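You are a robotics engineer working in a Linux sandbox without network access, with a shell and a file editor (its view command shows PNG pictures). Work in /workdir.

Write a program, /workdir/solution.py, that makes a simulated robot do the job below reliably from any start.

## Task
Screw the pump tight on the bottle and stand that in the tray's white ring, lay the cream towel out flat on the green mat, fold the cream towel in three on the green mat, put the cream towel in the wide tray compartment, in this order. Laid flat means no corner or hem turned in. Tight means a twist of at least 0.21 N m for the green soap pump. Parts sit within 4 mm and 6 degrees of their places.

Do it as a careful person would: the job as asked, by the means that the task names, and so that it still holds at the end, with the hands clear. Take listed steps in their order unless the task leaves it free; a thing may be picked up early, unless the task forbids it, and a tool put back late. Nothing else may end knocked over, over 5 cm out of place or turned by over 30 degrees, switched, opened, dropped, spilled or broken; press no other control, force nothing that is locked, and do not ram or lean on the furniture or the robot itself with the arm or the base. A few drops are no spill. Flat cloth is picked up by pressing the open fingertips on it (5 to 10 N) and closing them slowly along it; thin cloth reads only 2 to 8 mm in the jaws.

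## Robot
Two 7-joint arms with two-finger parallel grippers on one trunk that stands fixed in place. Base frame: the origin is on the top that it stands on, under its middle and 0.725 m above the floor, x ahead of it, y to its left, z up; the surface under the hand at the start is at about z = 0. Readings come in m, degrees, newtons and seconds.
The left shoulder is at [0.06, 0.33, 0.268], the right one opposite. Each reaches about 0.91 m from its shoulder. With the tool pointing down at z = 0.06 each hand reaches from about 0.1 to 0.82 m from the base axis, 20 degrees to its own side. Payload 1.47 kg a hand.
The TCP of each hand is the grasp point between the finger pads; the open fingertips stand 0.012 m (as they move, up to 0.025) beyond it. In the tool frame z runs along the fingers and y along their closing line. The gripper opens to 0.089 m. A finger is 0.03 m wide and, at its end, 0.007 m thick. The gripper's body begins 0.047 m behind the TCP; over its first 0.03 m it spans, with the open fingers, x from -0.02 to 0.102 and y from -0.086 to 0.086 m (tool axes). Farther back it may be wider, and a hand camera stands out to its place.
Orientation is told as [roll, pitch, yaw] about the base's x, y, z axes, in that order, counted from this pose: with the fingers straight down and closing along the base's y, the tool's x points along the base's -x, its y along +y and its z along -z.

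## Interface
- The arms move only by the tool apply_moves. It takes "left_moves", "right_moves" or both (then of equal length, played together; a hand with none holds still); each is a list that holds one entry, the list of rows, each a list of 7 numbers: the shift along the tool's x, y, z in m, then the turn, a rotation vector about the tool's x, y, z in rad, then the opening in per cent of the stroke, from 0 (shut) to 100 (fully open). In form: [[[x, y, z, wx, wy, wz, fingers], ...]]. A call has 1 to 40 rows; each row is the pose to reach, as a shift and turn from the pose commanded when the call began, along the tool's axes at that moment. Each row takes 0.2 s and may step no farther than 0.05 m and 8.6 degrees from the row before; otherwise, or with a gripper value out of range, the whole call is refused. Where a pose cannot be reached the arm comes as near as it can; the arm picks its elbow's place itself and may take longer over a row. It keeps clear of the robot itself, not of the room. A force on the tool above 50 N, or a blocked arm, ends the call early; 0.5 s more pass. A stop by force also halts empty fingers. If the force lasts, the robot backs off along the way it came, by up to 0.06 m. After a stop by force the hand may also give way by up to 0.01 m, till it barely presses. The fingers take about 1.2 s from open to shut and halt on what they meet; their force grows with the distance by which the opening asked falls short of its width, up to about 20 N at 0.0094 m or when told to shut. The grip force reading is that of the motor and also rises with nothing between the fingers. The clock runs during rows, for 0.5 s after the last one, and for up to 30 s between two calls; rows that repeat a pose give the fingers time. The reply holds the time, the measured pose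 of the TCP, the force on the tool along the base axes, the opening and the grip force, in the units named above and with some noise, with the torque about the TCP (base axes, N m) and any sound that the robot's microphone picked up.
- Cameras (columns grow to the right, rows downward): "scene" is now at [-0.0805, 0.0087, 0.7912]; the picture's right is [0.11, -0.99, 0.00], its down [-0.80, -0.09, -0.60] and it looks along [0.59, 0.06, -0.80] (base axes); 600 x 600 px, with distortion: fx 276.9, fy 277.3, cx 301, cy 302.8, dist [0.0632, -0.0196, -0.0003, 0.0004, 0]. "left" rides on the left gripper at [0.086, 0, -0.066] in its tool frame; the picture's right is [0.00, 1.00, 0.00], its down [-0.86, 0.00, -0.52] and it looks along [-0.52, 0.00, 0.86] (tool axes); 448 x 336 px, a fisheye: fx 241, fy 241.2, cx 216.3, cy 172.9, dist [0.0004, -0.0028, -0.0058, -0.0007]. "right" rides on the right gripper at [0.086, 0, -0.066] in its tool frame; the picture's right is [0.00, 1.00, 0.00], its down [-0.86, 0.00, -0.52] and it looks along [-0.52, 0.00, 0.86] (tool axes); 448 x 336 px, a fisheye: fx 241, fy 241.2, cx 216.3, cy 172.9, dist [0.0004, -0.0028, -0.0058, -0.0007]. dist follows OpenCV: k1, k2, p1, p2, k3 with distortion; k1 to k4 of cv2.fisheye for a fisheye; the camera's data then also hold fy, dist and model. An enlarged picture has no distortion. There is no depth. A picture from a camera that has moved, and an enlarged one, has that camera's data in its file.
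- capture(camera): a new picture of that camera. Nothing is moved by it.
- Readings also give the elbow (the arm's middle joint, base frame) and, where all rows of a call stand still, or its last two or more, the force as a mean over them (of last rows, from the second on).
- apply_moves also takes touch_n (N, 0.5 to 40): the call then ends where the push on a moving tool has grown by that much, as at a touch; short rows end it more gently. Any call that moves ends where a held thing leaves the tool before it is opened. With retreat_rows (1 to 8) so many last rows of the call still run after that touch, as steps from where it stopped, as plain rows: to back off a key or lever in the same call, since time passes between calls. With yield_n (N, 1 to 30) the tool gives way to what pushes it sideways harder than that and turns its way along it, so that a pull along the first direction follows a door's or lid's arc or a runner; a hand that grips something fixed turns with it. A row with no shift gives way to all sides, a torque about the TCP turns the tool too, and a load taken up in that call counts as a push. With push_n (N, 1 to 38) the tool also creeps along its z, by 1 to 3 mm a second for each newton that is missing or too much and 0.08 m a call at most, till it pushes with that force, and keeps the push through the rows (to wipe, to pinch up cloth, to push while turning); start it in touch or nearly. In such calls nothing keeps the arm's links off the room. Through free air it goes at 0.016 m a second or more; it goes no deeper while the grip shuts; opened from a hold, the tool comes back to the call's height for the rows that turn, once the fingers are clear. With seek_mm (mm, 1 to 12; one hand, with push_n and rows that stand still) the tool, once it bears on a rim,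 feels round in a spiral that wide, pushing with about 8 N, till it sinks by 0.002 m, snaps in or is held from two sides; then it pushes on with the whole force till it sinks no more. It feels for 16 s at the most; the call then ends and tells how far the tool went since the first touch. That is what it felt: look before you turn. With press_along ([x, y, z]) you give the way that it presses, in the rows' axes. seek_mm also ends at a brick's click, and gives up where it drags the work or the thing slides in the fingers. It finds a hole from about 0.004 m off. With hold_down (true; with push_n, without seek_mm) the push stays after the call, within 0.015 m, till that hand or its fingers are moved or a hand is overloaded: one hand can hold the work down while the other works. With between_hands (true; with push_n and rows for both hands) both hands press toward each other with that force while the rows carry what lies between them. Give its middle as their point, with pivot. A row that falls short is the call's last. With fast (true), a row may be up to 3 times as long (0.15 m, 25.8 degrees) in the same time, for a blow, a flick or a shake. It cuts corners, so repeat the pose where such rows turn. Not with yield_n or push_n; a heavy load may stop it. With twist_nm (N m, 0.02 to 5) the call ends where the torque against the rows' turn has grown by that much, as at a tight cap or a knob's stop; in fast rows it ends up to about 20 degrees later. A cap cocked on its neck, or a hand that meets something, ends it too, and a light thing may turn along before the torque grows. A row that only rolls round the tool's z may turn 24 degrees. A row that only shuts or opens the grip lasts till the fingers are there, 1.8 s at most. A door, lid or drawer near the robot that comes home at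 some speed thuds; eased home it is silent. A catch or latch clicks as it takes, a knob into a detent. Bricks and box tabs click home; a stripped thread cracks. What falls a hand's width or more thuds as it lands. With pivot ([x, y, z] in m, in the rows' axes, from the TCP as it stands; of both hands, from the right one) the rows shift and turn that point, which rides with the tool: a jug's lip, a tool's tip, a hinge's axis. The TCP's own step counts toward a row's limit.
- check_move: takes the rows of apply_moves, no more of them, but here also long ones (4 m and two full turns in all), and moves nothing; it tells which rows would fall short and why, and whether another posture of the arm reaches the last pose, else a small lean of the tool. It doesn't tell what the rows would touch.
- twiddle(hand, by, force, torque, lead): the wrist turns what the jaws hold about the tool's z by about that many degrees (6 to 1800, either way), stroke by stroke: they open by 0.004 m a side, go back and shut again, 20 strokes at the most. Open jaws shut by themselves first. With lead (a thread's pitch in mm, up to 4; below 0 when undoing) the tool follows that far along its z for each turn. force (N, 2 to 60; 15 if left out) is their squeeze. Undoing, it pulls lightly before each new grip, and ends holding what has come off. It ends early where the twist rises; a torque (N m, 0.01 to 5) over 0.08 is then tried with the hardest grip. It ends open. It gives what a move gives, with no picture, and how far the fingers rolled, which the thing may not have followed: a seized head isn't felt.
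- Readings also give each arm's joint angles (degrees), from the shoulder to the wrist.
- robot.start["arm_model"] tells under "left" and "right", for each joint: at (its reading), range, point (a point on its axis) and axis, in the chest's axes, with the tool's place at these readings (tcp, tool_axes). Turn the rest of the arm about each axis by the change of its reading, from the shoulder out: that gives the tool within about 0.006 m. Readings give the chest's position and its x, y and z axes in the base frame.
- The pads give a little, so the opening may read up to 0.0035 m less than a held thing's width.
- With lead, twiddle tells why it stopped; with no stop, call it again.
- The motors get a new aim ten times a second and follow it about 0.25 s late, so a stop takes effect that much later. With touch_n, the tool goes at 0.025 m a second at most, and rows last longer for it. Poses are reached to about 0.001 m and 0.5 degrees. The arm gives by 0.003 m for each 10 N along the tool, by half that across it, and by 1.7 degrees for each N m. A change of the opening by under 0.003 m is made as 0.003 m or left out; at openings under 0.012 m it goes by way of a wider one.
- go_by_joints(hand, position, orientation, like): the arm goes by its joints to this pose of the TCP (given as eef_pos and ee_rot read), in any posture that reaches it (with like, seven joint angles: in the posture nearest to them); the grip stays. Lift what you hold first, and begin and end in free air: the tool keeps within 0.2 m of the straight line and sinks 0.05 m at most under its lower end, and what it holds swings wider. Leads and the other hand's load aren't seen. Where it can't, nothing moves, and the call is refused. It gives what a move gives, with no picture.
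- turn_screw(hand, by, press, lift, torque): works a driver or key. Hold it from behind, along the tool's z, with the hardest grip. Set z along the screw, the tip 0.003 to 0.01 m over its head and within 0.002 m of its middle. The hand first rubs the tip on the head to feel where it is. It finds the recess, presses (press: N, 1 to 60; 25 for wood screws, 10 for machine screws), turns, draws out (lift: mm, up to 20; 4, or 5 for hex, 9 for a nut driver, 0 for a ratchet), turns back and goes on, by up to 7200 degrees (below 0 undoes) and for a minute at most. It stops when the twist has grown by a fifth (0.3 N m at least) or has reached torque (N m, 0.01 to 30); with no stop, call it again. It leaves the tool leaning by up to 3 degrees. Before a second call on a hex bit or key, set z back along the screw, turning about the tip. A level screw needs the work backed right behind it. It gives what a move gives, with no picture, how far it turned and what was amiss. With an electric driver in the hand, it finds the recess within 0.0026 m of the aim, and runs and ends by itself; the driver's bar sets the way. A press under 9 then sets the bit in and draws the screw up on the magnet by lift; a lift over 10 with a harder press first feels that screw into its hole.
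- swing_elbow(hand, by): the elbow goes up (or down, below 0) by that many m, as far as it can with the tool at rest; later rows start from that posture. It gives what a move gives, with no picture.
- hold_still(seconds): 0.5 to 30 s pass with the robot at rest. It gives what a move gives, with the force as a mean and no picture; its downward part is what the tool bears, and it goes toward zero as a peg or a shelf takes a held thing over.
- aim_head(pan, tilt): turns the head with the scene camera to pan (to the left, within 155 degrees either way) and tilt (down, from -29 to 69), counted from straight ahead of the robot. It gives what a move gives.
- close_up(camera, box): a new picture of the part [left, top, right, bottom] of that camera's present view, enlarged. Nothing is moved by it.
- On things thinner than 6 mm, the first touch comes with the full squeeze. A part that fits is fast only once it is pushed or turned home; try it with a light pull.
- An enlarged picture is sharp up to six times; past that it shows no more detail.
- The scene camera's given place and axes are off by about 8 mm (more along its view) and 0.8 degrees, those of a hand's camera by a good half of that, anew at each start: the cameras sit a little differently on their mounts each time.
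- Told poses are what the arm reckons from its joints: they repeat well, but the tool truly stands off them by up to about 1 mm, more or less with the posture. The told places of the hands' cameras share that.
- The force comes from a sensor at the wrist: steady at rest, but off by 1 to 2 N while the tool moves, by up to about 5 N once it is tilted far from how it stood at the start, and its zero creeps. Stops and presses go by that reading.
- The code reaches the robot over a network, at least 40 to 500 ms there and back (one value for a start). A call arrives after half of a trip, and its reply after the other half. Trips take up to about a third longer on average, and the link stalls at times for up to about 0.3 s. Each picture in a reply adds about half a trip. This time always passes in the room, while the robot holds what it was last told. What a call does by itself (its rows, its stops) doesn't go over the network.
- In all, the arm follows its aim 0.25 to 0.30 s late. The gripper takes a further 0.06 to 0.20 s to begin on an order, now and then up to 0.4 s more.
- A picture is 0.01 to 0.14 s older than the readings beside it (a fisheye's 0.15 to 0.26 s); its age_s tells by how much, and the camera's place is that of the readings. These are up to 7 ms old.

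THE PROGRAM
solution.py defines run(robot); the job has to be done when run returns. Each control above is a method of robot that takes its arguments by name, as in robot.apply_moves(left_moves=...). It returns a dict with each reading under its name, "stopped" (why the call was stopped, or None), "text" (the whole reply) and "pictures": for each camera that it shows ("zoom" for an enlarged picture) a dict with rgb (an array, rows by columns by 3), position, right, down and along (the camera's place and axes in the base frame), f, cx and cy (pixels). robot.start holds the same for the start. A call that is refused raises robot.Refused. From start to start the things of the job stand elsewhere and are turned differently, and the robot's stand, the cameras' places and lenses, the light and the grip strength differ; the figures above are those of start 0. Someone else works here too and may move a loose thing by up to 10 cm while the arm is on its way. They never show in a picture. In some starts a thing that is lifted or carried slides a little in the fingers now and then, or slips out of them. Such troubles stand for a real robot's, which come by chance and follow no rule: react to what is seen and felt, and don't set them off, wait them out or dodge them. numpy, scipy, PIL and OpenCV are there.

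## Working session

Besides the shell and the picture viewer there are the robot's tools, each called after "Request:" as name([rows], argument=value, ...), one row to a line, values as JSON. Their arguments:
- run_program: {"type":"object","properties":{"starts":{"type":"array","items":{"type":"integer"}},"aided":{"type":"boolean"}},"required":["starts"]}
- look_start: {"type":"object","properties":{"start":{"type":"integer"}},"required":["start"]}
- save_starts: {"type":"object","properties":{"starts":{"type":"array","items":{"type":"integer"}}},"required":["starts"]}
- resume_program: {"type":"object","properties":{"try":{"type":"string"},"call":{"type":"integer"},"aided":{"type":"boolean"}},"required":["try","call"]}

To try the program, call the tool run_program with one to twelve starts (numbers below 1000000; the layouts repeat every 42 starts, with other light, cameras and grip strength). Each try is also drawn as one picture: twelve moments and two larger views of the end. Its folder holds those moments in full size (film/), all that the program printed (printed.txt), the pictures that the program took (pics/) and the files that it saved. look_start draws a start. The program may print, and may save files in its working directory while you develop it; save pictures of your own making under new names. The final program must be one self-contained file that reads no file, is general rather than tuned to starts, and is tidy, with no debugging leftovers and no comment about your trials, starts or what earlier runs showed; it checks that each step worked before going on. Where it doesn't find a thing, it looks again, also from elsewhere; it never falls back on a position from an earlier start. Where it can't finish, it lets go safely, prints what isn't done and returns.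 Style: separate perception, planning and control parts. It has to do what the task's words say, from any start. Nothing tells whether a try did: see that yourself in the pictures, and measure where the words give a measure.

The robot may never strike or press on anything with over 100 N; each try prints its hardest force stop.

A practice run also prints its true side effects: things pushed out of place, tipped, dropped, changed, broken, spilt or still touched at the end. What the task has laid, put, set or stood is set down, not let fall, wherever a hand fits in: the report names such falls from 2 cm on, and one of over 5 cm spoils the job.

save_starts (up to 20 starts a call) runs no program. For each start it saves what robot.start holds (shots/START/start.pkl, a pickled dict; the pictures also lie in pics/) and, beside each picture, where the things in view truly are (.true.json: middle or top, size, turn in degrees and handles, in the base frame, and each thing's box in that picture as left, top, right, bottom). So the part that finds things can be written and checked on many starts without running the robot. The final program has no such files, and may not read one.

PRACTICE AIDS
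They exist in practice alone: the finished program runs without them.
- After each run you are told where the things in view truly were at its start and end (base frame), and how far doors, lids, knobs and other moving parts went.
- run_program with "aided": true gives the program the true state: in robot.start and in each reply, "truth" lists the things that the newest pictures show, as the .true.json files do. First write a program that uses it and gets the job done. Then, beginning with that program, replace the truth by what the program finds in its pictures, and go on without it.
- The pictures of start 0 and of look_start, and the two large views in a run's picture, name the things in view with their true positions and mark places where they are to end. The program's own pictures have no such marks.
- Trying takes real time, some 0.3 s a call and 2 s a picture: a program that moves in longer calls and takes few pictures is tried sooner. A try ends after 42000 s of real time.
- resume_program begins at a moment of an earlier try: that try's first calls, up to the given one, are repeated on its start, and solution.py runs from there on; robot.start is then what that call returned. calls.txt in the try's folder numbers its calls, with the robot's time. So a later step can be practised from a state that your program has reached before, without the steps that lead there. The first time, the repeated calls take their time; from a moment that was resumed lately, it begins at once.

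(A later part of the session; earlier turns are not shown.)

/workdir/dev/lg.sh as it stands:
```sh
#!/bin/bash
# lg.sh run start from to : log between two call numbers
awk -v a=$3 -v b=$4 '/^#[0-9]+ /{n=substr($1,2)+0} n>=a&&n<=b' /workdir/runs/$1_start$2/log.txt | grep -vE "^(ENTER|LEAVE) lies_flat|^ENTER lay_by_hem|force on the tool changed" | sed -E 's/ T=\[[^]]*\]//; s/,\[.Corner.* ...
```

```bash
cd /workdir; cat src/40_rig.py src/45_eyes.py
```

```text
# ---------------------------------------------------------------- control

def percent(opening):
    return float(np.clip(100 * opening / STROKE, 0, 100))


def tip_reach(opening):
    """How far the fingertips stand beyond the TCP."""
    return float(np.interp(opening, [0, 0.03, 0.058, 0.08, 0.089], [0.025, 0.0245, 0.0215, 0.0160, 0.012]))


class Rig:
    """The robot, commanded in the base frame."""

    def __init__(self, robot, planner):
        self.robot, self.planner = robot, planner
        self.reply, self.tolerance = robot.start, 0.0
        self.grip = {hand: 100.0 if self.gap(hand) > 0.02 else 0.0 for hand in HANDS}

    def pose(self, hand):
        return np.array(self.reply[hand + "_eef_pos"]), axes_from_reading(self.reply[hand + "_ee_rot"])

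    def tips(self, hand):
        position, axes = self.pose(hand)
        return position + axes[:, 2] * tip_reach(self.gap(hand))

    def gap(self, hand):
        return self.reply[hand + "_finger_gap"]

    def holds(self, hand):
        return self.grip[hand] == 0 and self.gap(hand) > 0.0015

    def force(self, hand):
        return np.array(self.reply[hand + "_force"])

    def torque(self, hand):
        return np.array(self.reply[hand + "_wrist_torque"])

    def joints(self):
        return {hand: np.radians(self.reply[hand + "_joint angles"]) for hand in HANDS}

    def stopped(self):
        return self.reply["stopped"] or ""

    def lost_hold(self):
        return "left the tool" in self.stopped()

    def falls_short(self, text):
        """Whether a reply tells of rows that are out of reach by more than the tolerance."""
        misses = [float(m) + float(degrees) / 500 for m, degrees in re.findall(r"short by ([\d.]+) m and ([\d.]+) degrees", text)]
        return ("out of reach" in text or "fall short" in text) and max(misses, default=1.0) >= self.tolerance

    def aim_head(self, pan, tilt):
        self.reply = self.robot.aim_head(pan=pan, tilt=tilt)

    def wait(self, seconds):
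        self.reply = self.robot.hold_still(seconds=seconds)

    def send(self, rows, **options):
        """Plays rows that are given in the tool frames; False if the call ended early."""
        try:
            self.reply = self.robot.apply_moves(**{hand + "_moves": [r] for hand, r in rows.items()}, **options)
        except self.robot.Refused as refusal:
            raise Mishap(f"the robot refused a move: {refusal}") from refusal
        for hand, r in rows.items():
            self.grip[hand] = r[-1][6]
        return not (self.stopped() or self.falls_short(self.reply["text"]))

    def _rows(self, hand, poses, grip):
        (origin, axes), rows, last = self.pose(hand), [], np.zeros(3)
        for position, target in poses:
            spin = Rotation.from_matrix(axes.T @ target).as_rotvec()
            if np.linalg.norm(spin - last) > np.pi:
                spin -= 2 * np.pi * unit(spin)
            rows.append([*map(float, axes.T @ (position - origin)), *map(float, spin), grip])
            last = spin
        return rows

    def follow(self, scripts, step=0.04, step_angle=7.5, grips=None, rest=0, smooth=False, **options):
        """Takes each hand through its list of poses, together; False if they didn't get through."""
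        ways = {hand: [self.pose(hand)] + list(poses) for hand, poses in scripts.items()}
        counts = [max(steps_between(way[i], way[i + 1], step, step_angle) for way in ways.values())
                  for i in range(len(next(iter(scripts.values()))))]
        tracks = {hand: [pose for a, b, n in zip(way, way[1:], counts) for pose in interpolate(a, b, n)] + way[-1:] * rest
                  for hand, way in ways.items()}
        if smooth:
            tracks = {hand: smoothed(ways[hand][0], track) for hand, track in tracks.items()}
        grips = {**self.grip, **(grips or {})}
        first, holding, alarms = 0, list(filter(self.holds, scripts)), 0
        while first < max(map(len, tracks.values())):
            part = {hand: track[first:first + 40] for hand, track in tracks.items()}
            if self.send({hand: self._rows(hand, poses, grips[hand]) for hand, poses in part.items()}, **options):
                first += 40
            elif self.lost_hold() and all(map(self.holds, holding)) and alarms < 3:
                off = sum(np.linalg.norm([p - self.pose(hand)[0] for p, _ in poses], axis=1) for hand, poses in part.items())
                first, alarms = first + int(off.argmin()), alarms + 1
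            else:
                return False
        return True

    def move(self, hand, *poses, grip=None, **options):
        return self.follow({hand: poses}, grips=None if grip is None else {hand: grip}, **options)

    def carry(self, hand, *poses, **options):
        """Moves a hand that must get through, and must keep what it holds."""
        if not self.move(hand, *poses, **options):
            raise Mishap(self.stopped() or "a pose was out of reach")

    def shift(self, hand, offset, **options):
        position, axes = self.pose(hand)
        return self.move(hand, (position + offset, axes), **options)

    def set_fingers(self, hands, *grips, **options):
        """Opens or shuts through the given openings (per cent) with the tools at rest."""
        return self.send({hand: [[0.0] * 6 + [float(g)] for g in grips] for hand in hands}, **options)

    def in_reach(self, scripts):
        """Whether the robot itself expects to get through these poses."""
        rows = {hand + "_moves": [self._rows(hand, poses, self.grip[hand])] for hand, poses in scripts.items()}
        try:
            return not self.falls_short(self.robot.check_move(**rows)["text"])
        except self.robot.Refused:
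            return True

    def _swing(self, hand, posture):
        for q in self.planner.legs(hand, self.joints()[hand], posture):
            tcp, axes = self.planner.arms[hand].forward(q[None])[:2]
            try:
                self.reply = self.robot.go_by_joints(hand=hand, position=tcp[0].tolist(), like=np.degrees(q).tolist(),
                                                     orientation=reading_from_axes(axes[0]).tolist())
            except self.robot.Refused:
                return False
            if self.stopped():
                raise Mishap(self.stopped())
        return True

    def swing_to(self, hand, posture, ignore=()):
        """Goes by the joints to a posture, in free air."""
        if np.abs(posture - self.joints()[hand]).max() < 0.02:
            return True
        for detour in (False, True):
            route = self.planner.route(hand, posture, self.joints(), ignore, detour)
            if not route or all(self._swing(hand, q) for q in route):
                return bool(route)
        self.planner.bar(hand, posture)
        return False

    def begin(self, hand, plans, ignore=(), check=True):
        """Brings the hand to the first pose of the best plan that it can go through with, and gives that plan."""
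        for plan in plans[:1] + plans[1:24:4]:
            if self.swing_to(hand, plan.joints[0], ignore):
                if not check or len(plan.poses) == 1 or self.in_reach({hand: plan.poses[1:]}):
                    return plan
        raise Mishap(f"the {hand} arm finds no way")

    def rest(self, hand):
        return self.swing_to(hand, REST_POSTURE)

    def rest_both(self):
        """Takes both arms out of the head's view; arms that are in each other's way are first drawn up and apart."""
        for _ in range(4):
            if all([self.rest(hand) for hand in HANDS + HANDS[:1]][1:]):
                return
            for hand in HANDS:
                position, axes = self.pose(hand)
                if np.abs(self.joints()[hand] - REST_POSTURE).max() > 0.1:
                    raised = at_height(position, max(position[2], 0.25))
                    self.move(hand, (raised, axes))
                    plumb = Rotation.align_vectors([-UP], [axes[:, 2]])[0].as_matrix() @ axes
                    self.move(hand, ((raised + [0.45, 0.15 * SIDE[hand], 0.35]) / 2, plumb))
        raise Failure("the arms can't be taken out of the way")

    def settle(self, hand):
        """Lets the hand stand for as long as its camera lags."""
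        self.set_fingers([hand], self.grip[hand])

    def set_down(self, hand, lowest=0.02):
        """Lowers what a hand holds until it meets something, lets go and lifts the hand."""
        if self.holds(hand):
            position, axes = self.pose(hand)
            self.move(hand, (at_height(position, lowest), axes), step=0.003, touch_n=2.5)
        self.set_fingers([hand], 50, 100)
        position, axes = self.pose(hand)
        if position[2] < 0.2:
            back = position - axes[:, 2] * 0.06
            self.move(hand, (back, axes), (at_height(back, max(back[2], 0.22)), axes), step=0.03)


class Eyes:
    """Takes pictures, moving a hand's camera where that is needed, and hands them to the perception."""

    def __init__(self, rig):
        self.rig, self.planner, self.room = rig, rig.planner, rig.planner.room
        self.errors = {camera: np.zeros(6) for camera in MOUNT_ERROR}
        self.whole = {camera: (self._place(camera), Picture(data)) for camera, data in rig.reply["pictures"].items()}
        self.casts = {camera: colour_cast([picture]) for camera, (_, picture) in self.whole.items()}
        self.glare = {camera: 20 * np.mean(picture.rgb.min(-1) > 245) for camera, (_, picture) in self.whole.items()}

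    def _place(self, camera):
        return self.rig.pose(camera) if camera in HANDS else (np.zeros(3), np.eye(3))

    def _camera(self, camera):
        """The camera's last whole picture, as if it were taken from where the camera is now."""
        (then, then_axes), picture = self.whole[camera]
        now, axes = self._place(camera)
        return picture.carried(axes @ then_axes.T, now - axes @ then_axes.T @ then)

    def _capture(self, camera):
        picture = Picture(self.rig.robot.capture(camera=camera)["pictures"][camera], self.casts[camera])
        self.whole[camera] = self._place(camera), picture
        return picture

    def picture(self, camera, around=None, radius=None):
        """A picture from the calibrated camera; with `around`, enlarged on a ball of that radius about that point."""
        view = self._camera(camera)
        if around is None:
            return corrected(self._capture(camera), view.axes, self.errors[camera])
        height, width = view.rgb.shape[:2]
        half = min(view.f * np.arctan(radius / np.linalg.norm(around - view.position)), height / 2)
        u, v = np.clip(view.project(around), half, np.array([width, height]) - half)
        box = [int(round(edge)) for edge in (u - half, v - half, u + half, v + half)]
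        data = self.rig.robot.close_up(camera=camera, box=box)["pictures"]["zoom"]
        return corrected(Picture(data, self.casts[camera]), view.axes, self.errors[camera])

    def visit(self, hand, target, distance, yaws=range(0, 360, 30), slants=(0, 15, 30, 45)):
        """Brings a hand's camera to look at a target; False if the arm finds no such view."""
        views = list(itertools.product(yaws, slants, (1.0, 1.2)))
        scripts = [[viewpoint(target, yaw, distance * more, 90 - slant)] for yaw, slant, more in views]
        costs = [slant / 15 + 3 * (more - 1) for _, slant, more in views]
        try:
            self.rig.begin(hand, self.planner.one(hand, scripts, self.rig.joints(), costs))
        except Mishap:
            return False
        self.rig.settle(hand)
        return True

    def survey(self):
        """Finds the mat and the tray, and calibrates all cameras on the mat's edges."""
        rig, room = self.rig, self.room
        shots = [(camera, picture.axes, Picture(picture.data, self.casts[camera])) for camera, (_, picture) in self.whole.items()]

        def shoot(camera):
            picture = self._capture(camera)
            shots.append((camera, picture.axes, picture))
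        for hand in HANDS:
            rig.swing_to(hand, READY_POSTURE)
            shoot(hand)
            rig.rest(hand)
        shoot("scene")
        for pan in (None, 0, 45, -45):
            if pan is not None:
                rig.aim_head(pan, 55)
                shoot("scene")
            pictures = [shot[2] for shot in shots]
            mat, mat_seen = find_rectangle(pictures, MAT_SIZE, 0.0, MAT, [TABLE])
            tray, tray_seen = find_rectangle(pictures, TRAY_SIZE, 0.012, TRAY, [MAT, TABLE])
            if mat_seen > 0.3 and tray_seen > 0.6:
                break
        else:
            raise Failure("the mat or the tray is not in sight")
        room.mat, room.tray = mat, tray
        room.things["survey"] = np.array([[*tray.centre[:2], 0.0, 0.24]])
        target = at_height(mat.centre, 0.0) + [max(0.0, 0.25 - mat.centre[0]), 0, 0]
        for hand in HANDS:
            for yaw in (90, 180, 270):
                if self.visit(hand, target, 0.42, (yaw - 15, yaw, yaw + 15)):
                    shoot(hand)
            rig.rest(hand)
        del room.things["survey"]
        self.casts = {camera: colour_cast([p for c, _, p in shots if c == camera]) for camera in MOUNT_ERROR}
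        shots = [(camera, mount, Picture(picture.data, self.casts[camera])) for camera, mount, picture in shots]
        room.mat, self.errors = calibrate(shots, mat)
        self.overviews = [corrected(picture, mount, self.errors[camera]) for camera, mount, picture in shots]
        room.tray = refine_tray(self.overviews, tray)

    def search(self, name, spots, examine):
        """Looks down on each spot in turn, with either hand, until examine(hand, spot) finds the thing."""
        for distance, spot in itertools.product((0.36, 0.46), spots):
            for hand in sorted(HANDS, key=lambda h: self.glare[h] - self.rig.holds(h) - SIDE[h] * (spot[1] - 0.03)):
                self.rig.rest(OTHER[hand])
                if self.visit(hand, spot, distance):
                    found = examine(hand, self.room.floor(spot))
                    if found is not None:
                        return found
        raise Failure(f"the {name} is nowhere to be seen")

    def ring_near(self, hand, spot, reach):
        spot = at_height(spot, TRAY_FLOOR)
        ring, plain = find_circles(self.picture(hand, spot, reach + 0.04), spot, reach, [RING_CIRCLE])
        return ring if plain > 0.4 else None

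    def neck_near(self, hand, foot, circles=NECK_CIRCLES, least=0.35):
        """The foot of the open bottle, seen from close above."""
        foot = self.room.floor(foot)
        foot, plain = find_circles(self.picture(hand, foot + UP * NECK_HEIGHT, 0.04), foot, 0.018, circles)
        return foot if plain > least else None

    def bottle_near(self, hand, spot):
        foot, plain = find_circles(self.picture(hand, spot, 0.19), spot, 0.17, BOTTLE_CIRCLES)
        if plain < 0.1 or not self.visit(hand, foot + UP * NECK_HEIGHT, 0.22):
            return None
        first, facing = self.neck_near(hand, foot), bearing(-self.rig.pose(hand)[1][:, 0])
        if first is None or not self.visit(hand, first + UP * NECK_HEIGHT, 0.22, facing + np.array([180, 150, 210]), (0, 15)):
            return first
        second = self.neck_near(hand, first)
        return None if second is None else (first + second) / 2

    def pump_near(self, hand, spot, with_bottle):
        for green in green_spots(self.picture(hand), spot, 0.3)[:3]:
            pump = PumpView(self.picture(hand, green, 0.07)).find(green, self.room.floor(green)[2], with_bottle)
            if pump.match > 0.65:
                return pump
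        return None

    def pump_view(self, hand, pump):
        return PumpView(self.picture(hand, pump.collar + pump.stem * 0.016, 0.042))

    def hidden(self, picture, camera):
        """Tells which points the robot's own parts hide from a camera."""
        joints = self.rig.joints()
        parts = [POLE_BALLS + [0, 0, 0, 0.012], [[0.06, 0.33 * side, 0.0, 0.08] for side in (1, -1)], [[0, 0, 0.0, 0.052]]]
        parts += [np.column_stack([self.planner.arms[hand].balls(joints[hand][None])[0], BALL_RADII + 0.008])
                  for hand in HANDS if hand != camera]
        balls = np.vstack(parts)
        balls = balls[np.linalg.norm(balls[:, :3] - picture.position, axis=1) > 0.15]
        return lambda points: behind_balls(picture.position, points, balls)

    def free_spots(self, radius):
        """Places in the wide compartment and on the mat with nothing on the floor around them."""
        room = self.room
        view = TopView(self.picture("scene"), (room.mat.centre + room.tray.centre) / 2, 0.5, 0.005)
        bare = ndimage.distance_transform_edt(ndimage.binary_closing(view.kind == MAT, iterations=2)) * view.cell
        in_tray = compartment(room.tray).world([-0.085, 0.0, 0.085], [0, 0, 0], TRAY_FLOOR)
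        on_mat = [spot for spot in view.points[::12, ::12][bare[::12, ::12] > radius] if room.mat.distance(spot) < 0]
        spots = list(in_tray) + sorted(on_mat, key=lambda spot: np.linalg.norm(spot - [0.45, 0, 0]))[:4]
        return [spot for spot in spots if all(np.linalg.norm(thing[0, :2] - spot[:2]) > radius + 0.035 for thing in room.things.values())]

    def follow_tray(self, tolerance=0.01):
        """Looks whether the tray is still where it was, and takes its new place if not."""
        room, pictures = self.room, [self.picture("scene")]
        tray, seen = find_rectangle(pictures, TRAY_SIZE, 0.012, TRAY, [MAT, TABLE])
        tray = refine_tray(pictures, Box(tray.centre, room.tray.yaw + wrap(tray.yaw - room.tray.yaw, 180), TRAY_SIZE))
        if seen > 0.5 and np.linalg.norm(tray.corners() - room.tray.corners(), axis=1).max() > tolerance:
            room.set_tray(tray)

    def pump_at_ring(self):
        """Whether the head sees the pump upright over the ring, or can't see that place."""
        collar = self.room.tray.world(*RING_IN_TRAY, TRAY_FLOOR + COLLAR_SEATED + 0.012)
        picture = self.picture("scene", collar, 0.08)
        view = TopView(picture, collar, 0.025, 0.001, collar[2])
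        unseen = self.hidden(picture, "scene")(view.points) | ~view.colours.any(-1)
        return np.sum(view.kind == PUMP) * view.cell ** 2 > 1.5e-4 or unseen.any()

    def towel(self, around, height=0.004):
        """The towel's outline, as the head sees it around a place."""
        around, mat, tray = at_height(around, 0.0), self.room.mat, self.room.tray
        picture = self.picture("scene", around, TOWEL_VIEW)
        return Outline(picture, around, height, self.hidden(picture, "scene"),
                       lambda points: (mat.distance(points) < 0.02) | (tray.distance(points) < 0))

    def find_towel(self, first, height):
        """Looks for the towel at a place, then round about, and has it in the middle of the view."""
        mat, tray = self.room.mat, self.room.tray
        for around in (first, mat.centre, tray.centre, *mat.grid(2, 2)):
            seen = self.towel(around, height)
            if seen.share > 0.08:
                middle = seen.points.mean(0)
                return seen if np.linalg.norm(middle - around) < 0.15 else self.towel(middle, height)
        raise Failure("the towel is nowhere to be seen")
```

```bash
cd /workdir; dev/lg.sh 027 271 20 175 230 | head -260
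```

```text
#20 go_by  t=33.5 r [0.2338,0.0462,0.3315] r=[0.0,17.1,105.1] F=[-0.1,0.0,0.1] g=0.0888/0.1
#21 apply  t=34.4 r [0.234,0.0463,0.3316] r=[0.0,17.1,105.1] F=[-0.1,0.3,0.2] g=0.0888/0.0
#22 capture {'camera': 'right'}
#23 go_by  t=36.4 r [0.1896,0.001,0.3316] r=[-0.2,17.2,165.0] F=[-0.1,0.4,-0.1] g=0.0888/0.0
#24 apply  t=37.2 r [0.1896,0.0012,0.3317] r=[-0.2,17.2,164.8] F=[0.0,0.4,0.0] g=0.0888/0.1
#25 capture {'camera': 'right'}
#26 go_by  t=41.2 r [0.2664,-0.0755,0.3312] r=[-0.2,17.0,-74.9] F=[0.1,0.3,0.0] g=0.0888/0.1
#27 apply  t=42.1 r [0.2663,-0.0753,0.3312] r=[-0.2,16.9,-75.0] F=[0.0,0.2,-0.1] g=0.0888/0.2
#28 capture {'camera': 'right'}
#29 go_by  t=44.4 r [0.4962,-0.3299,0.741] r=[-0.1,71.9,179.9] F=[0.0,0.9,-0.6] g=0.0888/0.1
STATE {'errors': {'scene': [0.0011726610341932003, -0.0028215840032985956, 0.0012813642376401115, -0.00312897659275611, -0.00429144742803441, 0.0009260254605632402], 'left': [0.004155226779932427, 0.0005779784973928987, -0.0106051
ENTER find_ring ()
#30 go_by  t=54.2 r [0.4005,-0.1781,0.2714] r=[0.1,16.9,-149.9] F=[0.2,0.2,0.1] g=0.0888/0.0
#31 apply  t=55.1 r [0.4017,-0.1782,0.2716] r=[0.0,16.9,-150.1] F=[-0.1,0.3,0.0] g=0.0888/0.1
#32 close_up {'camera': 'right', 'box': [92, 0, 339, 247]}
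LEAVE find_ring None
#33 apply  t=56.2 r [0.4017,-0.1782,0.2716] r=[0.0,16.9,-150.1] F=[-0.1,0.4,-0.1] g=0.0888/0.1
#34 capture {'camera': 'right'}
#35 close_up {'camera': 'right', 'box': [213, 99, 309, 194]}
ENTER find_bottle ()
#36 apply  t=59.2 r [0.4018,-0.1782,0.2716] r=[0.0,16.9,-150.1] F=[-0.1,0.3,-0.1] g=0.0888/0.1
#37 close_up {'camera': 'right', 'box': [97, 0, 334, 237]}
#38 go_by  t=60.8 r [0.4717,-0.154,0.227] r=[0.0,16.7,-150.0] F=[-0.1,0.5,-0.3] g=0.0888/0.1
#39 apply  t=61.7 r [0.4711,-0.1541,0.2276] r=[0.1,16.9,-150.1] F=[-0.1,0.3,-0.2] g=0.0888/0.2
#40 close_up {'camera': 'right', 'box': [172, 71, 259, 158]}
#41 go_by  t=65.8 r [0.5569,-0.0696,0.2276] r=[0.0,16.8,59.7] F=[0.0,-0.3,0.0] g=0.0888/0.1
#42 apply  t=66.7 r [0.5566,-0.0693,0.228] r=[0.0,16.8,59.9] F=[-0.1,-0.1,0.3] g=0.0888/0.1
#43 close_up {'camera': 'right', 'box': [173, 71, 260, 158]}
LEAVE find_bottle None
ENTER pick (Pump(c=[ 0.4489 -0.2273  0.0197],stem=[ 0.7195 -0.6342  0.2832],noz=-162,m=0.72))
#44 apply  t=68.9 r [0.5566,-0.0693,0.2279] r=[0.0,16.8,59.9] F=[-0.1,-0.2,0.3] g=0.0621/0.0
#45 go_by  t=71.5 r [0.451,-0.2297,0.1451] r=[0.0,-3.5,138.5] F=[0.0,0.0,0.0] g=0.0621/0.0
#46 check_move every row is in reach
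#47 apply  t=72.7 r [0.4514,-0.2282,0.1443] r=[0.0,-3.5,138.5] F=[0.1,0.2,0.1] g=0.0621/0.0
#48 close_up {'camera': 'right', 'box': [167, 75, 268, 177]}
#49 apply  t=74.8 r [0.4506,-0.2301,0.0846] r=[0.2,-3.6,139.0] F=[-0.1,0.2,-0.1] g=0.0621/0.1
#50 close_up {'camera': 'right', 'box': [149, 100, 282, 234]}
#51 apply  t=77.1 r [0.4508,-0.2293,0.0822] r=[-0.5,-20.4,136.4] F=[0.2,0.0,0.0] g=0.0528/0.1
#52 apply {'touch_n': 6} t=79.8 r [0.4504,-0.2296,0.0328] r=[0.4,-20.2,136.8] F=[0.3,0.1,0.5] g=0.0528/0.1
#53 apply  t=81.2 r [0.4516,-0.2295,0.0344] r=[0.0,-20.4,137.0] F=[1.2,1.2,4.1] g=0.0285/26.5
#54 apply  t=83.2 r [0.449,-0.2289,0.1986] r=[0.5,-20.1,136.1] F=[0.3,-0.1,-0.2] g=0.0285/26.9
LEAVE pick right
ENTER insert (right)
#55 go_by  t=86.5 r [0.4957,-0.1127,0.263] r=[1.5,69.8,166.5] F=[-0.1,0.9,-0.3] g=0.0285/26.9
#56 check_move every row is in reach
#57 apply  t=88.2 r [0.507,-0.1162,0.2117] r=[0.3,70.2,165.2] F=[-0.1,1.1,-0.2] g=0.0285/26.4
ENTER check_hold (right)
#58 close_up {'camera': 'right', 'box': [127, 135, 307, 315]}
LEAVE check_hold .
#59 apply  t=90.3 r [0.4969,-0.1136,0.208] r=[1.1,75.3,165.8] F=[-0.2,0.8,-0.5] g=0.0285/26.7
ENTER check_hold (right)
#60 close_up {'camera': 'right', 'box': [124, 132, 310, 318]}
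LEAVE check_hold .
#61 close_up {'camera': 'right', 'box': [174, 240, 259, 325]}
#62 apply  t=92.6 r [0.5108,-0.1189,0.2092] r=[1.2,75.2,166.5] F=[-0.2,0.8,-0.3] g=0.0285/26.5
#63 apply {'touch_n': 3.5} t=96.8 r [0.5115,-0.1187,0.1222] r=[1.8,75.7,166.5] F=[-0.1,0.8,0.0] g=0.0285/27.2
ENTER seat (right,[..])
#64 apply {'touch_n': 6.0} t=99.6 r [0.5119,-0.1172,0.1005] r=[1.7,75.8,166.4] F=[-0.6,0.8,1.1] g=0.0285/27.3
#65 apply  t=100.4 r [0.5119,-0.1172,0.1005] r=[1.7,75.8,166.4] F=[-0.2,1.0,1.1] g=0.0285/27.0
ENTER check_hold (right)
#66 close_up {'camera': 'right', 'box': [124, 133, 310, 318]}
LEAVE check_hold .
LEAVE seat .
#67 apply  t=103.5 r [0.5153,-0.1116,0.1005] r=[0.9,75.5,136.0] F=[-0.2,1.0,3.1] g=0.0285/27.0
LEAVE insert None
ENTER hand_over (right)
#68 apply  t=110.3 r [0.5114,-0.1194,0.2422] r=[2.7,74.9,172.7] F=[-0.1,0.8,-0.8] g=0.0285/27.0
#69 apply  t=111.2 l [0.4961,0.3301,0.7398] r=[0.4,71.8,-179.8] F=[-0.5,-1.9,-1.9] g=0.0888/0.0
#70 go_by  t=114.0 l [0.5249,-0.0208,0.1836] r=[94.1,-89.8,175.9] F=[-2.5,-1.6,-1.5] g=0.0888/0.0
#71 check_move every row is in reach
ENTER check_hold (right)
#72 close_up {'camera': 'right', 'box': [124, 132, 310, 318]}
LEAVE check_hold .
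#73 apply  t=116.1 r [0.5121,-0.1188,0.2438] r=[0.6,75.4,171.0] F=[-0.2,1.4,-0.4] g=0.0285/27.0
#74 apply  t=117.7 l [0.5244,-0.1173,0.1837] r=[-40.5,-89.8,-49.6] F=[-2.8,-1.4,-1.0] g=0.0888/0.1
#75 apply  t=120.7 l [0.5241,-0.117,0.1841] r=[-91.1,-89.5,1.1] F=[-2.5,-1.4,-1.8] g=0.0477/24.4
#76 apply  t=122.9 r [0.5118,-0.1185,0.2434] r=[0.7,75.4,171.0] F=[-0.2,0.9,-0.6] g=0.0888/0.0
#77 apply  t=124.1 r [0.4431,-0.1065,0.2433] r=[0.6,75.5,171.0] F=[0.1,0.9,-0.5] g=0.0888/0.2
LEAVE hand_over Pump(c=[ 0.5246 -0.121   0.2406],stem=[0. 0. 1.],noz=165,m=0.00)
ENTER take_from_above (right,Pump(c=[ 0.5246 -0.121   0.2406],stem=[0. 0. 1.],noz=165,m=0.00))
#78 go_by  t=125.5 r [0.4432,-0.107,0.3605] r=[0.8,75.5,171.2] F=[0.0,1.0,-0.3] g=0.0888/0.1
#79 go_by  t=128.7 r [0.5133,-0.1144,0.3273] r=[49.8,-15.3,-115.8] F=[-0.5,0.5,-0.2] g=0.0888/0.0
#80 go_by  t=131.8 r [0.5244,-0.1203,0.3571] r=[0.0,0.0,-14.8] F=[-0.4,0.3,-0.3] g=0.0888/0.1
#81 check_move every row is in reach
#82 apply  t=133.0 r [0.5247,-0.1217,0.3553] r=[0.0,-0.1,-14.9] F=[-0.1,0.1,-0.2] g=0.0888/0.1
#83 close_up {'camera': 'right', 'box': [164, 105, 271, 212]}
#84 apply  t=134.7 r [0.5246,-0.1212,0.2917] r=[-0.1,0.0,-14.9] F=[-0.1,0.1,-0.3] g=0.0888/0.0
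#85 close_up {'camera': 'right', 'box': [143, 140, 291, 287]}
#86 apply  t=138.9 r [0.5256,-0.1191,0.2647] r=[0.2,-0.2,66.8] F=[0.1,-0.2,-0.2] g=0.0888/0.0
      >> ['right hand out of reach, approached as far as the arm can: row 12 (row 12: joint 7 at its end (1 is at the shoulder); short by 0.003 m and 8.0 degrees)']
RAISE take_from_above Mishap('a pose was out of reach')
ENTER put_back ()
#87 apply  t=141.1 r [0.5254,-0.1191,0.2646] r=[0.2,-0.1,66.8] F=[0.0,0.0,-0.1] g=0.0888/0.0
#88 go_by  t=143.7 r [0.4022,-0.1653,0.2032] r=[-51.0,-13.9,-16.3] F=[-0.5,0.1,0.2] g=0.0888/0.2
#89 go_by  t=146.2 r [0.3615,-0.3304,0.3988] r=[-0.2,-0.1,-180.0] F=[-0.1,0.1,-0.2] g=0.0888/0.1
#90 go_by  t=148.1 r [0.496,-0.3299,0.7409] r=[-0.2,71.6,179.8] F=[0.2,1.4,-0.1] g=0.0888/0.1
RAISE put_back Mishap('the left arm finds no way')
ENTER put_back ()
#91 apply  t=150.6 r [0.4961,-0.3298,0.7402] r=[0.1,71.8,-179.9] F=[0.1,0.9,-0.5] g=0.0888/0.1
RAISE put_back Mishap('the left arm finds no way')
ENTER put_back ()
#92 apply  t=153.3 r [0.4961,-0.3298,0.74] r=[0.1,71.8,-179.9] F=[0.0,1.0,-0.6] g=0.0883/0.0
RAISE put_back Mishap('the left arm finds no way')
ENTER put_back ()
#93 apply  t=155.9 r [0.496,-0.3299,0.7409] r=[0.1,71.8,-179.9] F=[-0.1,1.0,-0.5] g=0.0888/0.1
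RAISE put_back Mishap('the left arm finds no way')
ENTER put_back ()
#94 apply  t=158.7 r [0.496,-0.3299,0.7408] r=[0.1,71.8,-179.9] F=[-0.1,1.0,-0.5] g=0.0888/0.0
RAISE put_back Mishap('the left arm finds no way')
ENTER put_back ()
#95 apply  t=161.4 r [0.496,-0.3299,0.7407] r=[0.1,71.8,-179.9] F=[0.1,1.1,-0.5] g=0.0883/0.1
RAISE put_back Mishap('the left arm finds no way')
ENTER put_back ()
#96 apply  t=163.9 r [0.496,-0.3299,0.7405] r=[0.2,71.8,-179.9] F=[0.1,1.1,-0.4] g=0.0883/0.1
RAISE put_back Mishap('the left arm finds no way')
Traceback (most recent call last):
  File "solution.py", line 2775, in full
    try: D.run(); surveyed(spy,eyes); print('pump done',rig.reply['clock'],spy.n)
         ~~~~~^^
  File "solution.py", line 1962, in run
    raise Failure("the pump could not be screwed on and stood in the ring")
<run_path>.Failure: the pump could not be screwed on and stood in the ring

#97 apply {'touch_n': 2.5} t=169.4 l [0.5246,-0.1174,0.1172] r=[-95.1,-89.6,5.1] F=[-2.8,-2.0,-1.0] g=0.048/25.0
#98 apply  t=171.0 l [0.5247,-0.1175,0.1169] r=[-88.6,-89.6,-1.4] F=[-2.9,-2.0,-1.2] g=0.0883/0.0
#99 apply  t=172.9 l [0.5242,-0.0566,0.22] r=[-76.4,-89.6,-13.7] F=[-2.9,-1.4,-1.4] g=0.0883/0.1
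#100 apply  t=175.5 r [0.4959,-0.3299,0.7404] r=[0.2,71.8,-179.9] F=[0.0,1.2,-0.5] g=0.0883/0.1
STATE {'errors': {'scene': [0.0011726610341932003, -0.0028215840032985956, 0.0012813642376401115, -0.00312897659275611, -0.00429144742803441, 0.0009260254605632402], 'left': [0.004155226779932427, 0.0005779784973928987, -0.0106051
TOWEL 100
#101 go_by  t=178.9 l [0.4957,0.3302,0.7406] r=[-0.3,72.0,179.9] F=[-0.9,-2.1,-1.5] g=0.0883/0.0
#102 go_by  t=179.7 l [0.4961,0.33,0.7402] r=[-0.1,72.0,-179.9] F=[-1.0,-2.0,-1.3] g=0.0883/0.1
#103 close_up {'camera': 'scene', 'box': [263, 225, 311, 273]}
ENTER follow_tray ()
#104 capture {'camera': 'scene'}
LEAVE follow_tray None
#105 close_up {'camera': 'scene', 'box': [259, 227, 307, 274]}
ENTER find_ring ()
#106 go_by  t=181.6 l [0.496,0.33,0.7403] r=[-0.1,72.0,-179.9] F=[-0.9,-2.1,-1.4] g=0.0883/0.0
#107 go_by  t=184.3 r [0.4018,-0.1602,0.2716] r=[-0.1,17.2,-150.0] F=[0.2,0.3,-0.3] g=0.0883/0.1
#108 apply  t=185.9 r [0.4017,-0.1602,0.2716] r=[-0.1,17.3,-150.0] F=[0.2,0.2,-0.4] g=0.0883/0.0
#109 close_up {'camera': 'right', 'box': [93, 0, 340, 247]}
LEAVE find_ring None
#110 go_by  t=186.9 l [0.4961,0.33,0.7403] r=[-0.1,72.0,-179.9] F=[-1.0,-2.3,-1.4] g=0.0883/0.0
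#111 apply  t=187.9 r [0.4017,-0.1602,0.2716] r=[-0.1,17.3,-150.0] F=[0.2,0.2,-0.3] g=0.0883/0.1
#112 capture {'camera': 'right'}
#113 close_up {'camera': 'right', 'box': [115, 34, 210, 129]}
ENTER pick (Pump(c=[ 0.4651 -0.0429  0.03  ],stem=[-0.9558  0.294  -0.0072],noz=72,m=0.92))
#114 go_by  t=191.2 l [0.4961,0.33,0.7403] r=[-0.1,72.0,-179.9] F=[-1.0,-2.1,-1.4] g=0.0883/0.1
#115 apply  t=192.6 r [0.4017,-0.1602,0.2716] r=[-0.1,17.3,-150.0] F=[0.1,0.2,-0.3] g=0.0624/0.0
#116 go_by  t=195.2 r [0.4575,-0.0401,0.1531] r=[-0.1,-20.4,-17.0] F=[-0.3,0.2,-0.6] g=0.0624/0.1
#117 check_move every row is in reach
#118 apply  t=196.3 r [0.4592,-0.0409,0.1544] r=[0.1,-20.4,-17.3] F=[0.0,0.5,-0.5] g=0.0624/0.0
#119 close_up {'camera': 'right', 'box': [161, 33, 270, 142]}
#120 apply  t=198.4 r [0.458,-0.0412,0.0929] r=[0.0,-20.4,-17.3] F=[-0.2,0.3,-0.4] g=0.0624/0.0
#121 close_up {'camera': 'right', 'box': [152, 79, 292, 219]}
RAISE pick Mishap('the pump is no longer where it was seen')
ENTER put_back ()
#122 apply  t=201.8 l [0.4962,0.3301,0.7401] r=[0.0,72.0,-179.9] F=[-1.0,-2.1,-1.4] g=0.0888/0.0
#123 apply  t=203.8 r [0.458,-0.0408,0.0931] r=[0.1,-20.4,-17.0] F=[-0.2,0.5,-0.2] g=0.0888/0.0
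#124 apply  t=205.4 r [0.4378,-0.0351,0.2202] r=[0.1,-20.4,-17.0] F=[0.0,0.7,-0.1] g=0.0888/0.1
LEAVE put_back None
ENTER find_ring ()
#125 go_by  t=206.3 l [0.4962,0.3301,0.7401] r=[0.0,72.0,-179.9] F=[-1.1,-2.1,-1.4] g=0.0888/0.0
#126 go_by  t=208.0 r [0.4562,-0.1925,0.2717] r=[-0.2,17.1,-90.2] F=[-0.1,0.1,-0.4] g=0.0888/0.1
#127 apply  t=208.8 r [0.4562,-0.1922,0.2714] r=[-0.2,16.9,-90.1] F=[0.3,0.2,-0.3] g=0.0888/0.0
#128 close_up {'camera': 'right', 'box': [93, 0, 340, 248]}
LEAVE find_ring None
#129 go_by  t=209.9 l [0.4963,0.3298,0.7402] r=[0.0,72.0,-179.9] F=[-1.1,-2.2,-1.4] g=0.0888/0.1
#130 go_by  t=211.8 r [0.4653,-0.1068,0.2719] r=[-0.2,16.9,-90.0] F=[0.2,0.1,-0.5] g=0.0888/0.0
#131 apply  t=213.4 r [0.4648,-0.1055,0.2719] r=[-0.2,16.9,-90.0] F=[0.2,0.3,-0.2] g=0.0888/0.0
#132 capture {'camera': 'right'}
#133 close_up {'camera': 'right', 'box': [165, 64, 262, 161]}
ENTER pick (Pump(c=[ 0.467  -0.0433  0.0298],stem=[-0.9528  0.3023  0.0293],noz=-111,m=0.90))
#134 go_by  t=216.8 l [0.4963,0.3296,0.7401] r=[0.0,72.0,-179.9] F=[-1.0,-2.4,-1.3] g=0.0888/0.0
#135 apply  t=218.2 r [0.4648,-0.1056,0.2719] r=[-0.2,16.9,-90.0] F=[0.2,0.2,-0.3] g=0.0621/0.1
#136 go_by  t=219.8 r [0.4604,-0.0415,0.1535] r=[0.0,-18.3,-17.7] F=[-0.5,0.1,0.0] g=0.0621/0.1
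#137 check_move every row is in reach
#138 apply  t=220.9 r [0.4608,-0.0411,0.154] r=[0.0,-18.3,-17.4] F=[-0.3,0.2,-0.1] g=0.0621/0.0
#139 close_up {'camera': 'right', 'box': [161, 39, 269, 147]}
RAISE pick Mishap('the pump is no longer where it was seen')
ENTER put_back ()
#140 apply  t=224.0 l [0.496,0.3296,0.7407] r=[0.0,72.0,-179.9] F=[-0.9,-2.2,-1.3] g=0.0888/0.1
#141 apply  t=226.6 r [0.4608,-0.0412,0.1539] r=[0.0,-18.3,-17.4] F=[-0.2,0.2,-0.1] g=0.0883/0.1
#142 apply  t=227.9 r [0.4427,-0.0355,0.2203] r=[0.0,-18.3,-17.4] F=[0.0,0.4,-0.4] g=0.0883/0.1
LEAVE put_back None
ENTER find_ring ()
#143 go_by  t=228.7 l [0.496,0.3295,0.7408] r=[0.0,72.0,-179.9] F=[-1.0,-2.3,-1.5] g=0.0888/0.0
#144 go_by  t=230.6 r [0.4555,-0.1925,0.2716] r=[0.0,17.2,-90.2] F=[0.3,0.2,-0.2] g=0.0883/0.1
#145 apply  t=231.4 r [0.4556,-0.1921,0.2715] r=[0.0,17.1,-90.1] F=[0.3,0.3,-0.2] g=0.0883/0.1
#146 close_up {'camera': 'right', 'box': [92, 0, 340, 247]}
LEAVE find_ring None
#147 go_by  t=232.4 l [0.4961,0.3294,0.7408] r=[0.0,72.0,-179.9] F=[-1.0,-2.3,-1.4] g=0.0888/0.0
#148 go_by  t=234.4 r [0.4668,-0.1071,0.2721] r=[0.0,17.1,-90.1] F=[0.2,0.2,-0.1] g=0.0883/0.1
#149 apply  t=236.0 r [0.4671,-0.1059,0.2719] r=[0.0,17.1,-90.1] F=[0.1,0.3,0.0] g=0.0883/0.0
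#150 capture {'camera': 'right'}
#151 close_up {'camera': 'right', 'box': [162, 63, 260, 161]}
ENTER pick (Pump(c=[ 0.4672 -0.0433  0.0296],stem=[-0.9496  0.3047 -0.0742],noz=-103,m=0.88))
#152 go_by  t=239.3 l [0.496,0.3296,0.7407] r=[0.0,72.0,-179.9] F=[-1.1,-2.4,-1.3] g=0.0888/0.1
#153 apply  t=240.7 r [0.4671,-0.1059,0.2719] r=[0.0,17.1,-90.1] F=[0.0,0.3,-0.2] g=0.0624/0.1
#154 go_by  t=242.5 r [0.4592,-0.0411,0.1524] r=[0.1,-24.1,-17.7] F=[-0.5,0.3,-0.2] g=0.0624/0.1
#155 check_move every row is in reach
#156 apply  t=243.7 r [0.4607,-0.0409,0.1534] r=[0.0,-24.2,-17.7] F=[-0.1,0.3,-0.4] g=0.0624/0.1
#157 close_up {'camera': 'right', 'box': [159, 23, 271, 134]}
RAISE pick Mishap('the pump is no longer where it was seen')
ENTER put_back ()
#158 apply  t=247.0 l [0.4961,0.3296,0.7405] r=[0.0,72.0,-179.9] F=[-1.0,-2.3,-1.3] g=0.0888/0.1
#159 apply  t=249.0 r [0.4602,-0.0406,0.153] r=[0.1,-24.4,-18.1] F=[-0.3,0.8,-0.3] g=0.0883/0.1
#160 apply  t=250.2 r [0.4355,-0.033,0.2205] r=[0.1,-24.4,-18.0] F=[-0.3,0.7,-0.3] g=0.0883/0.2
LEAVE put_back None
ENTER find_ring ()
#161 go_by  t=251.1 l [0.496,0.3295,0.7405] r=[0.0,72.0,-179.9] F=[-1.0,-2.2,-1.4] g=0.0888/0.1
#162 go_by  t=252.9 r [0.4561,-0.1928,0.272] r=[0.1,17.2,-90.1] F=[0.2,0.3,-0.2] g=0.0883/0.0
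#163 apply  t=253.7 r [0.4561,-0.1924,0.2719] r=[0.1,17.1,-90.0] F=[0.0,0.4,0.0] g=0.0883/0.1
#164 close_up {'camera': 'right', 'box': [92, 0, 339, 247]}
LEAVE find_ring None
#165 go_by  t=254.8 l [0.4961,0.3296,0.7405] r=[0.0,72.0,-179.9] F=[-1.0,-2.5,-1.4] g=0.0888/0.0
#166 go_by  t=256.0 r [0.4673,-0.1054,0.2716] r=[0.0,16.9,-89.9] F=[0.0,0.4,-0.1] g=0.0883/0.1
#167 apply  t=256.8 r [0.4672,-0.1064,0.2718] r=[0.1,17.1,-90.0] F=[-0.1,0.4,-0.1] g=0.0883/0.1
#168 capture {'camera': 'right'}
#169 close_up {'camera': 'right', 'box': [162, 63, 259, 161]}
ENTER pick (Pump(c=[ 0.4671 -0.0428  0.0298],stem=[-0.9615  0.274   0.0193],noz=78,m=0.88))
#170 go_by  t=260.2 l [0.496,0.3298,0.7404] r=[0.0,72.0,-179.9] F=[-0.6,-2.3,-1.5] g=0.0888/0.1
#171 apply  t=261.6 r [0.4672,-0.1064,0.2718] r=[0.1,17.1,-90.0] F=[-0.1,0.3,-0.2] g=0.0624/0.1
#172 go_by  t=263.2 r [0.4604,-0.0412,0.153] r=[-0.1,-18.8,-15.8] F=[-0.4,0.5,-0.3] g=0.0624/0.1
#173 check_move every row is in reach
#174 apply  t=264.4 r [0.4607,-0.04,0.1545] r=[0.0,-18.8,-16.1] F=[-0.6,0.3,-0.2] g=0.0624/0.0
#175 close_up {'camera': 'right', 'box': [160, 38, 268, 146]}
```

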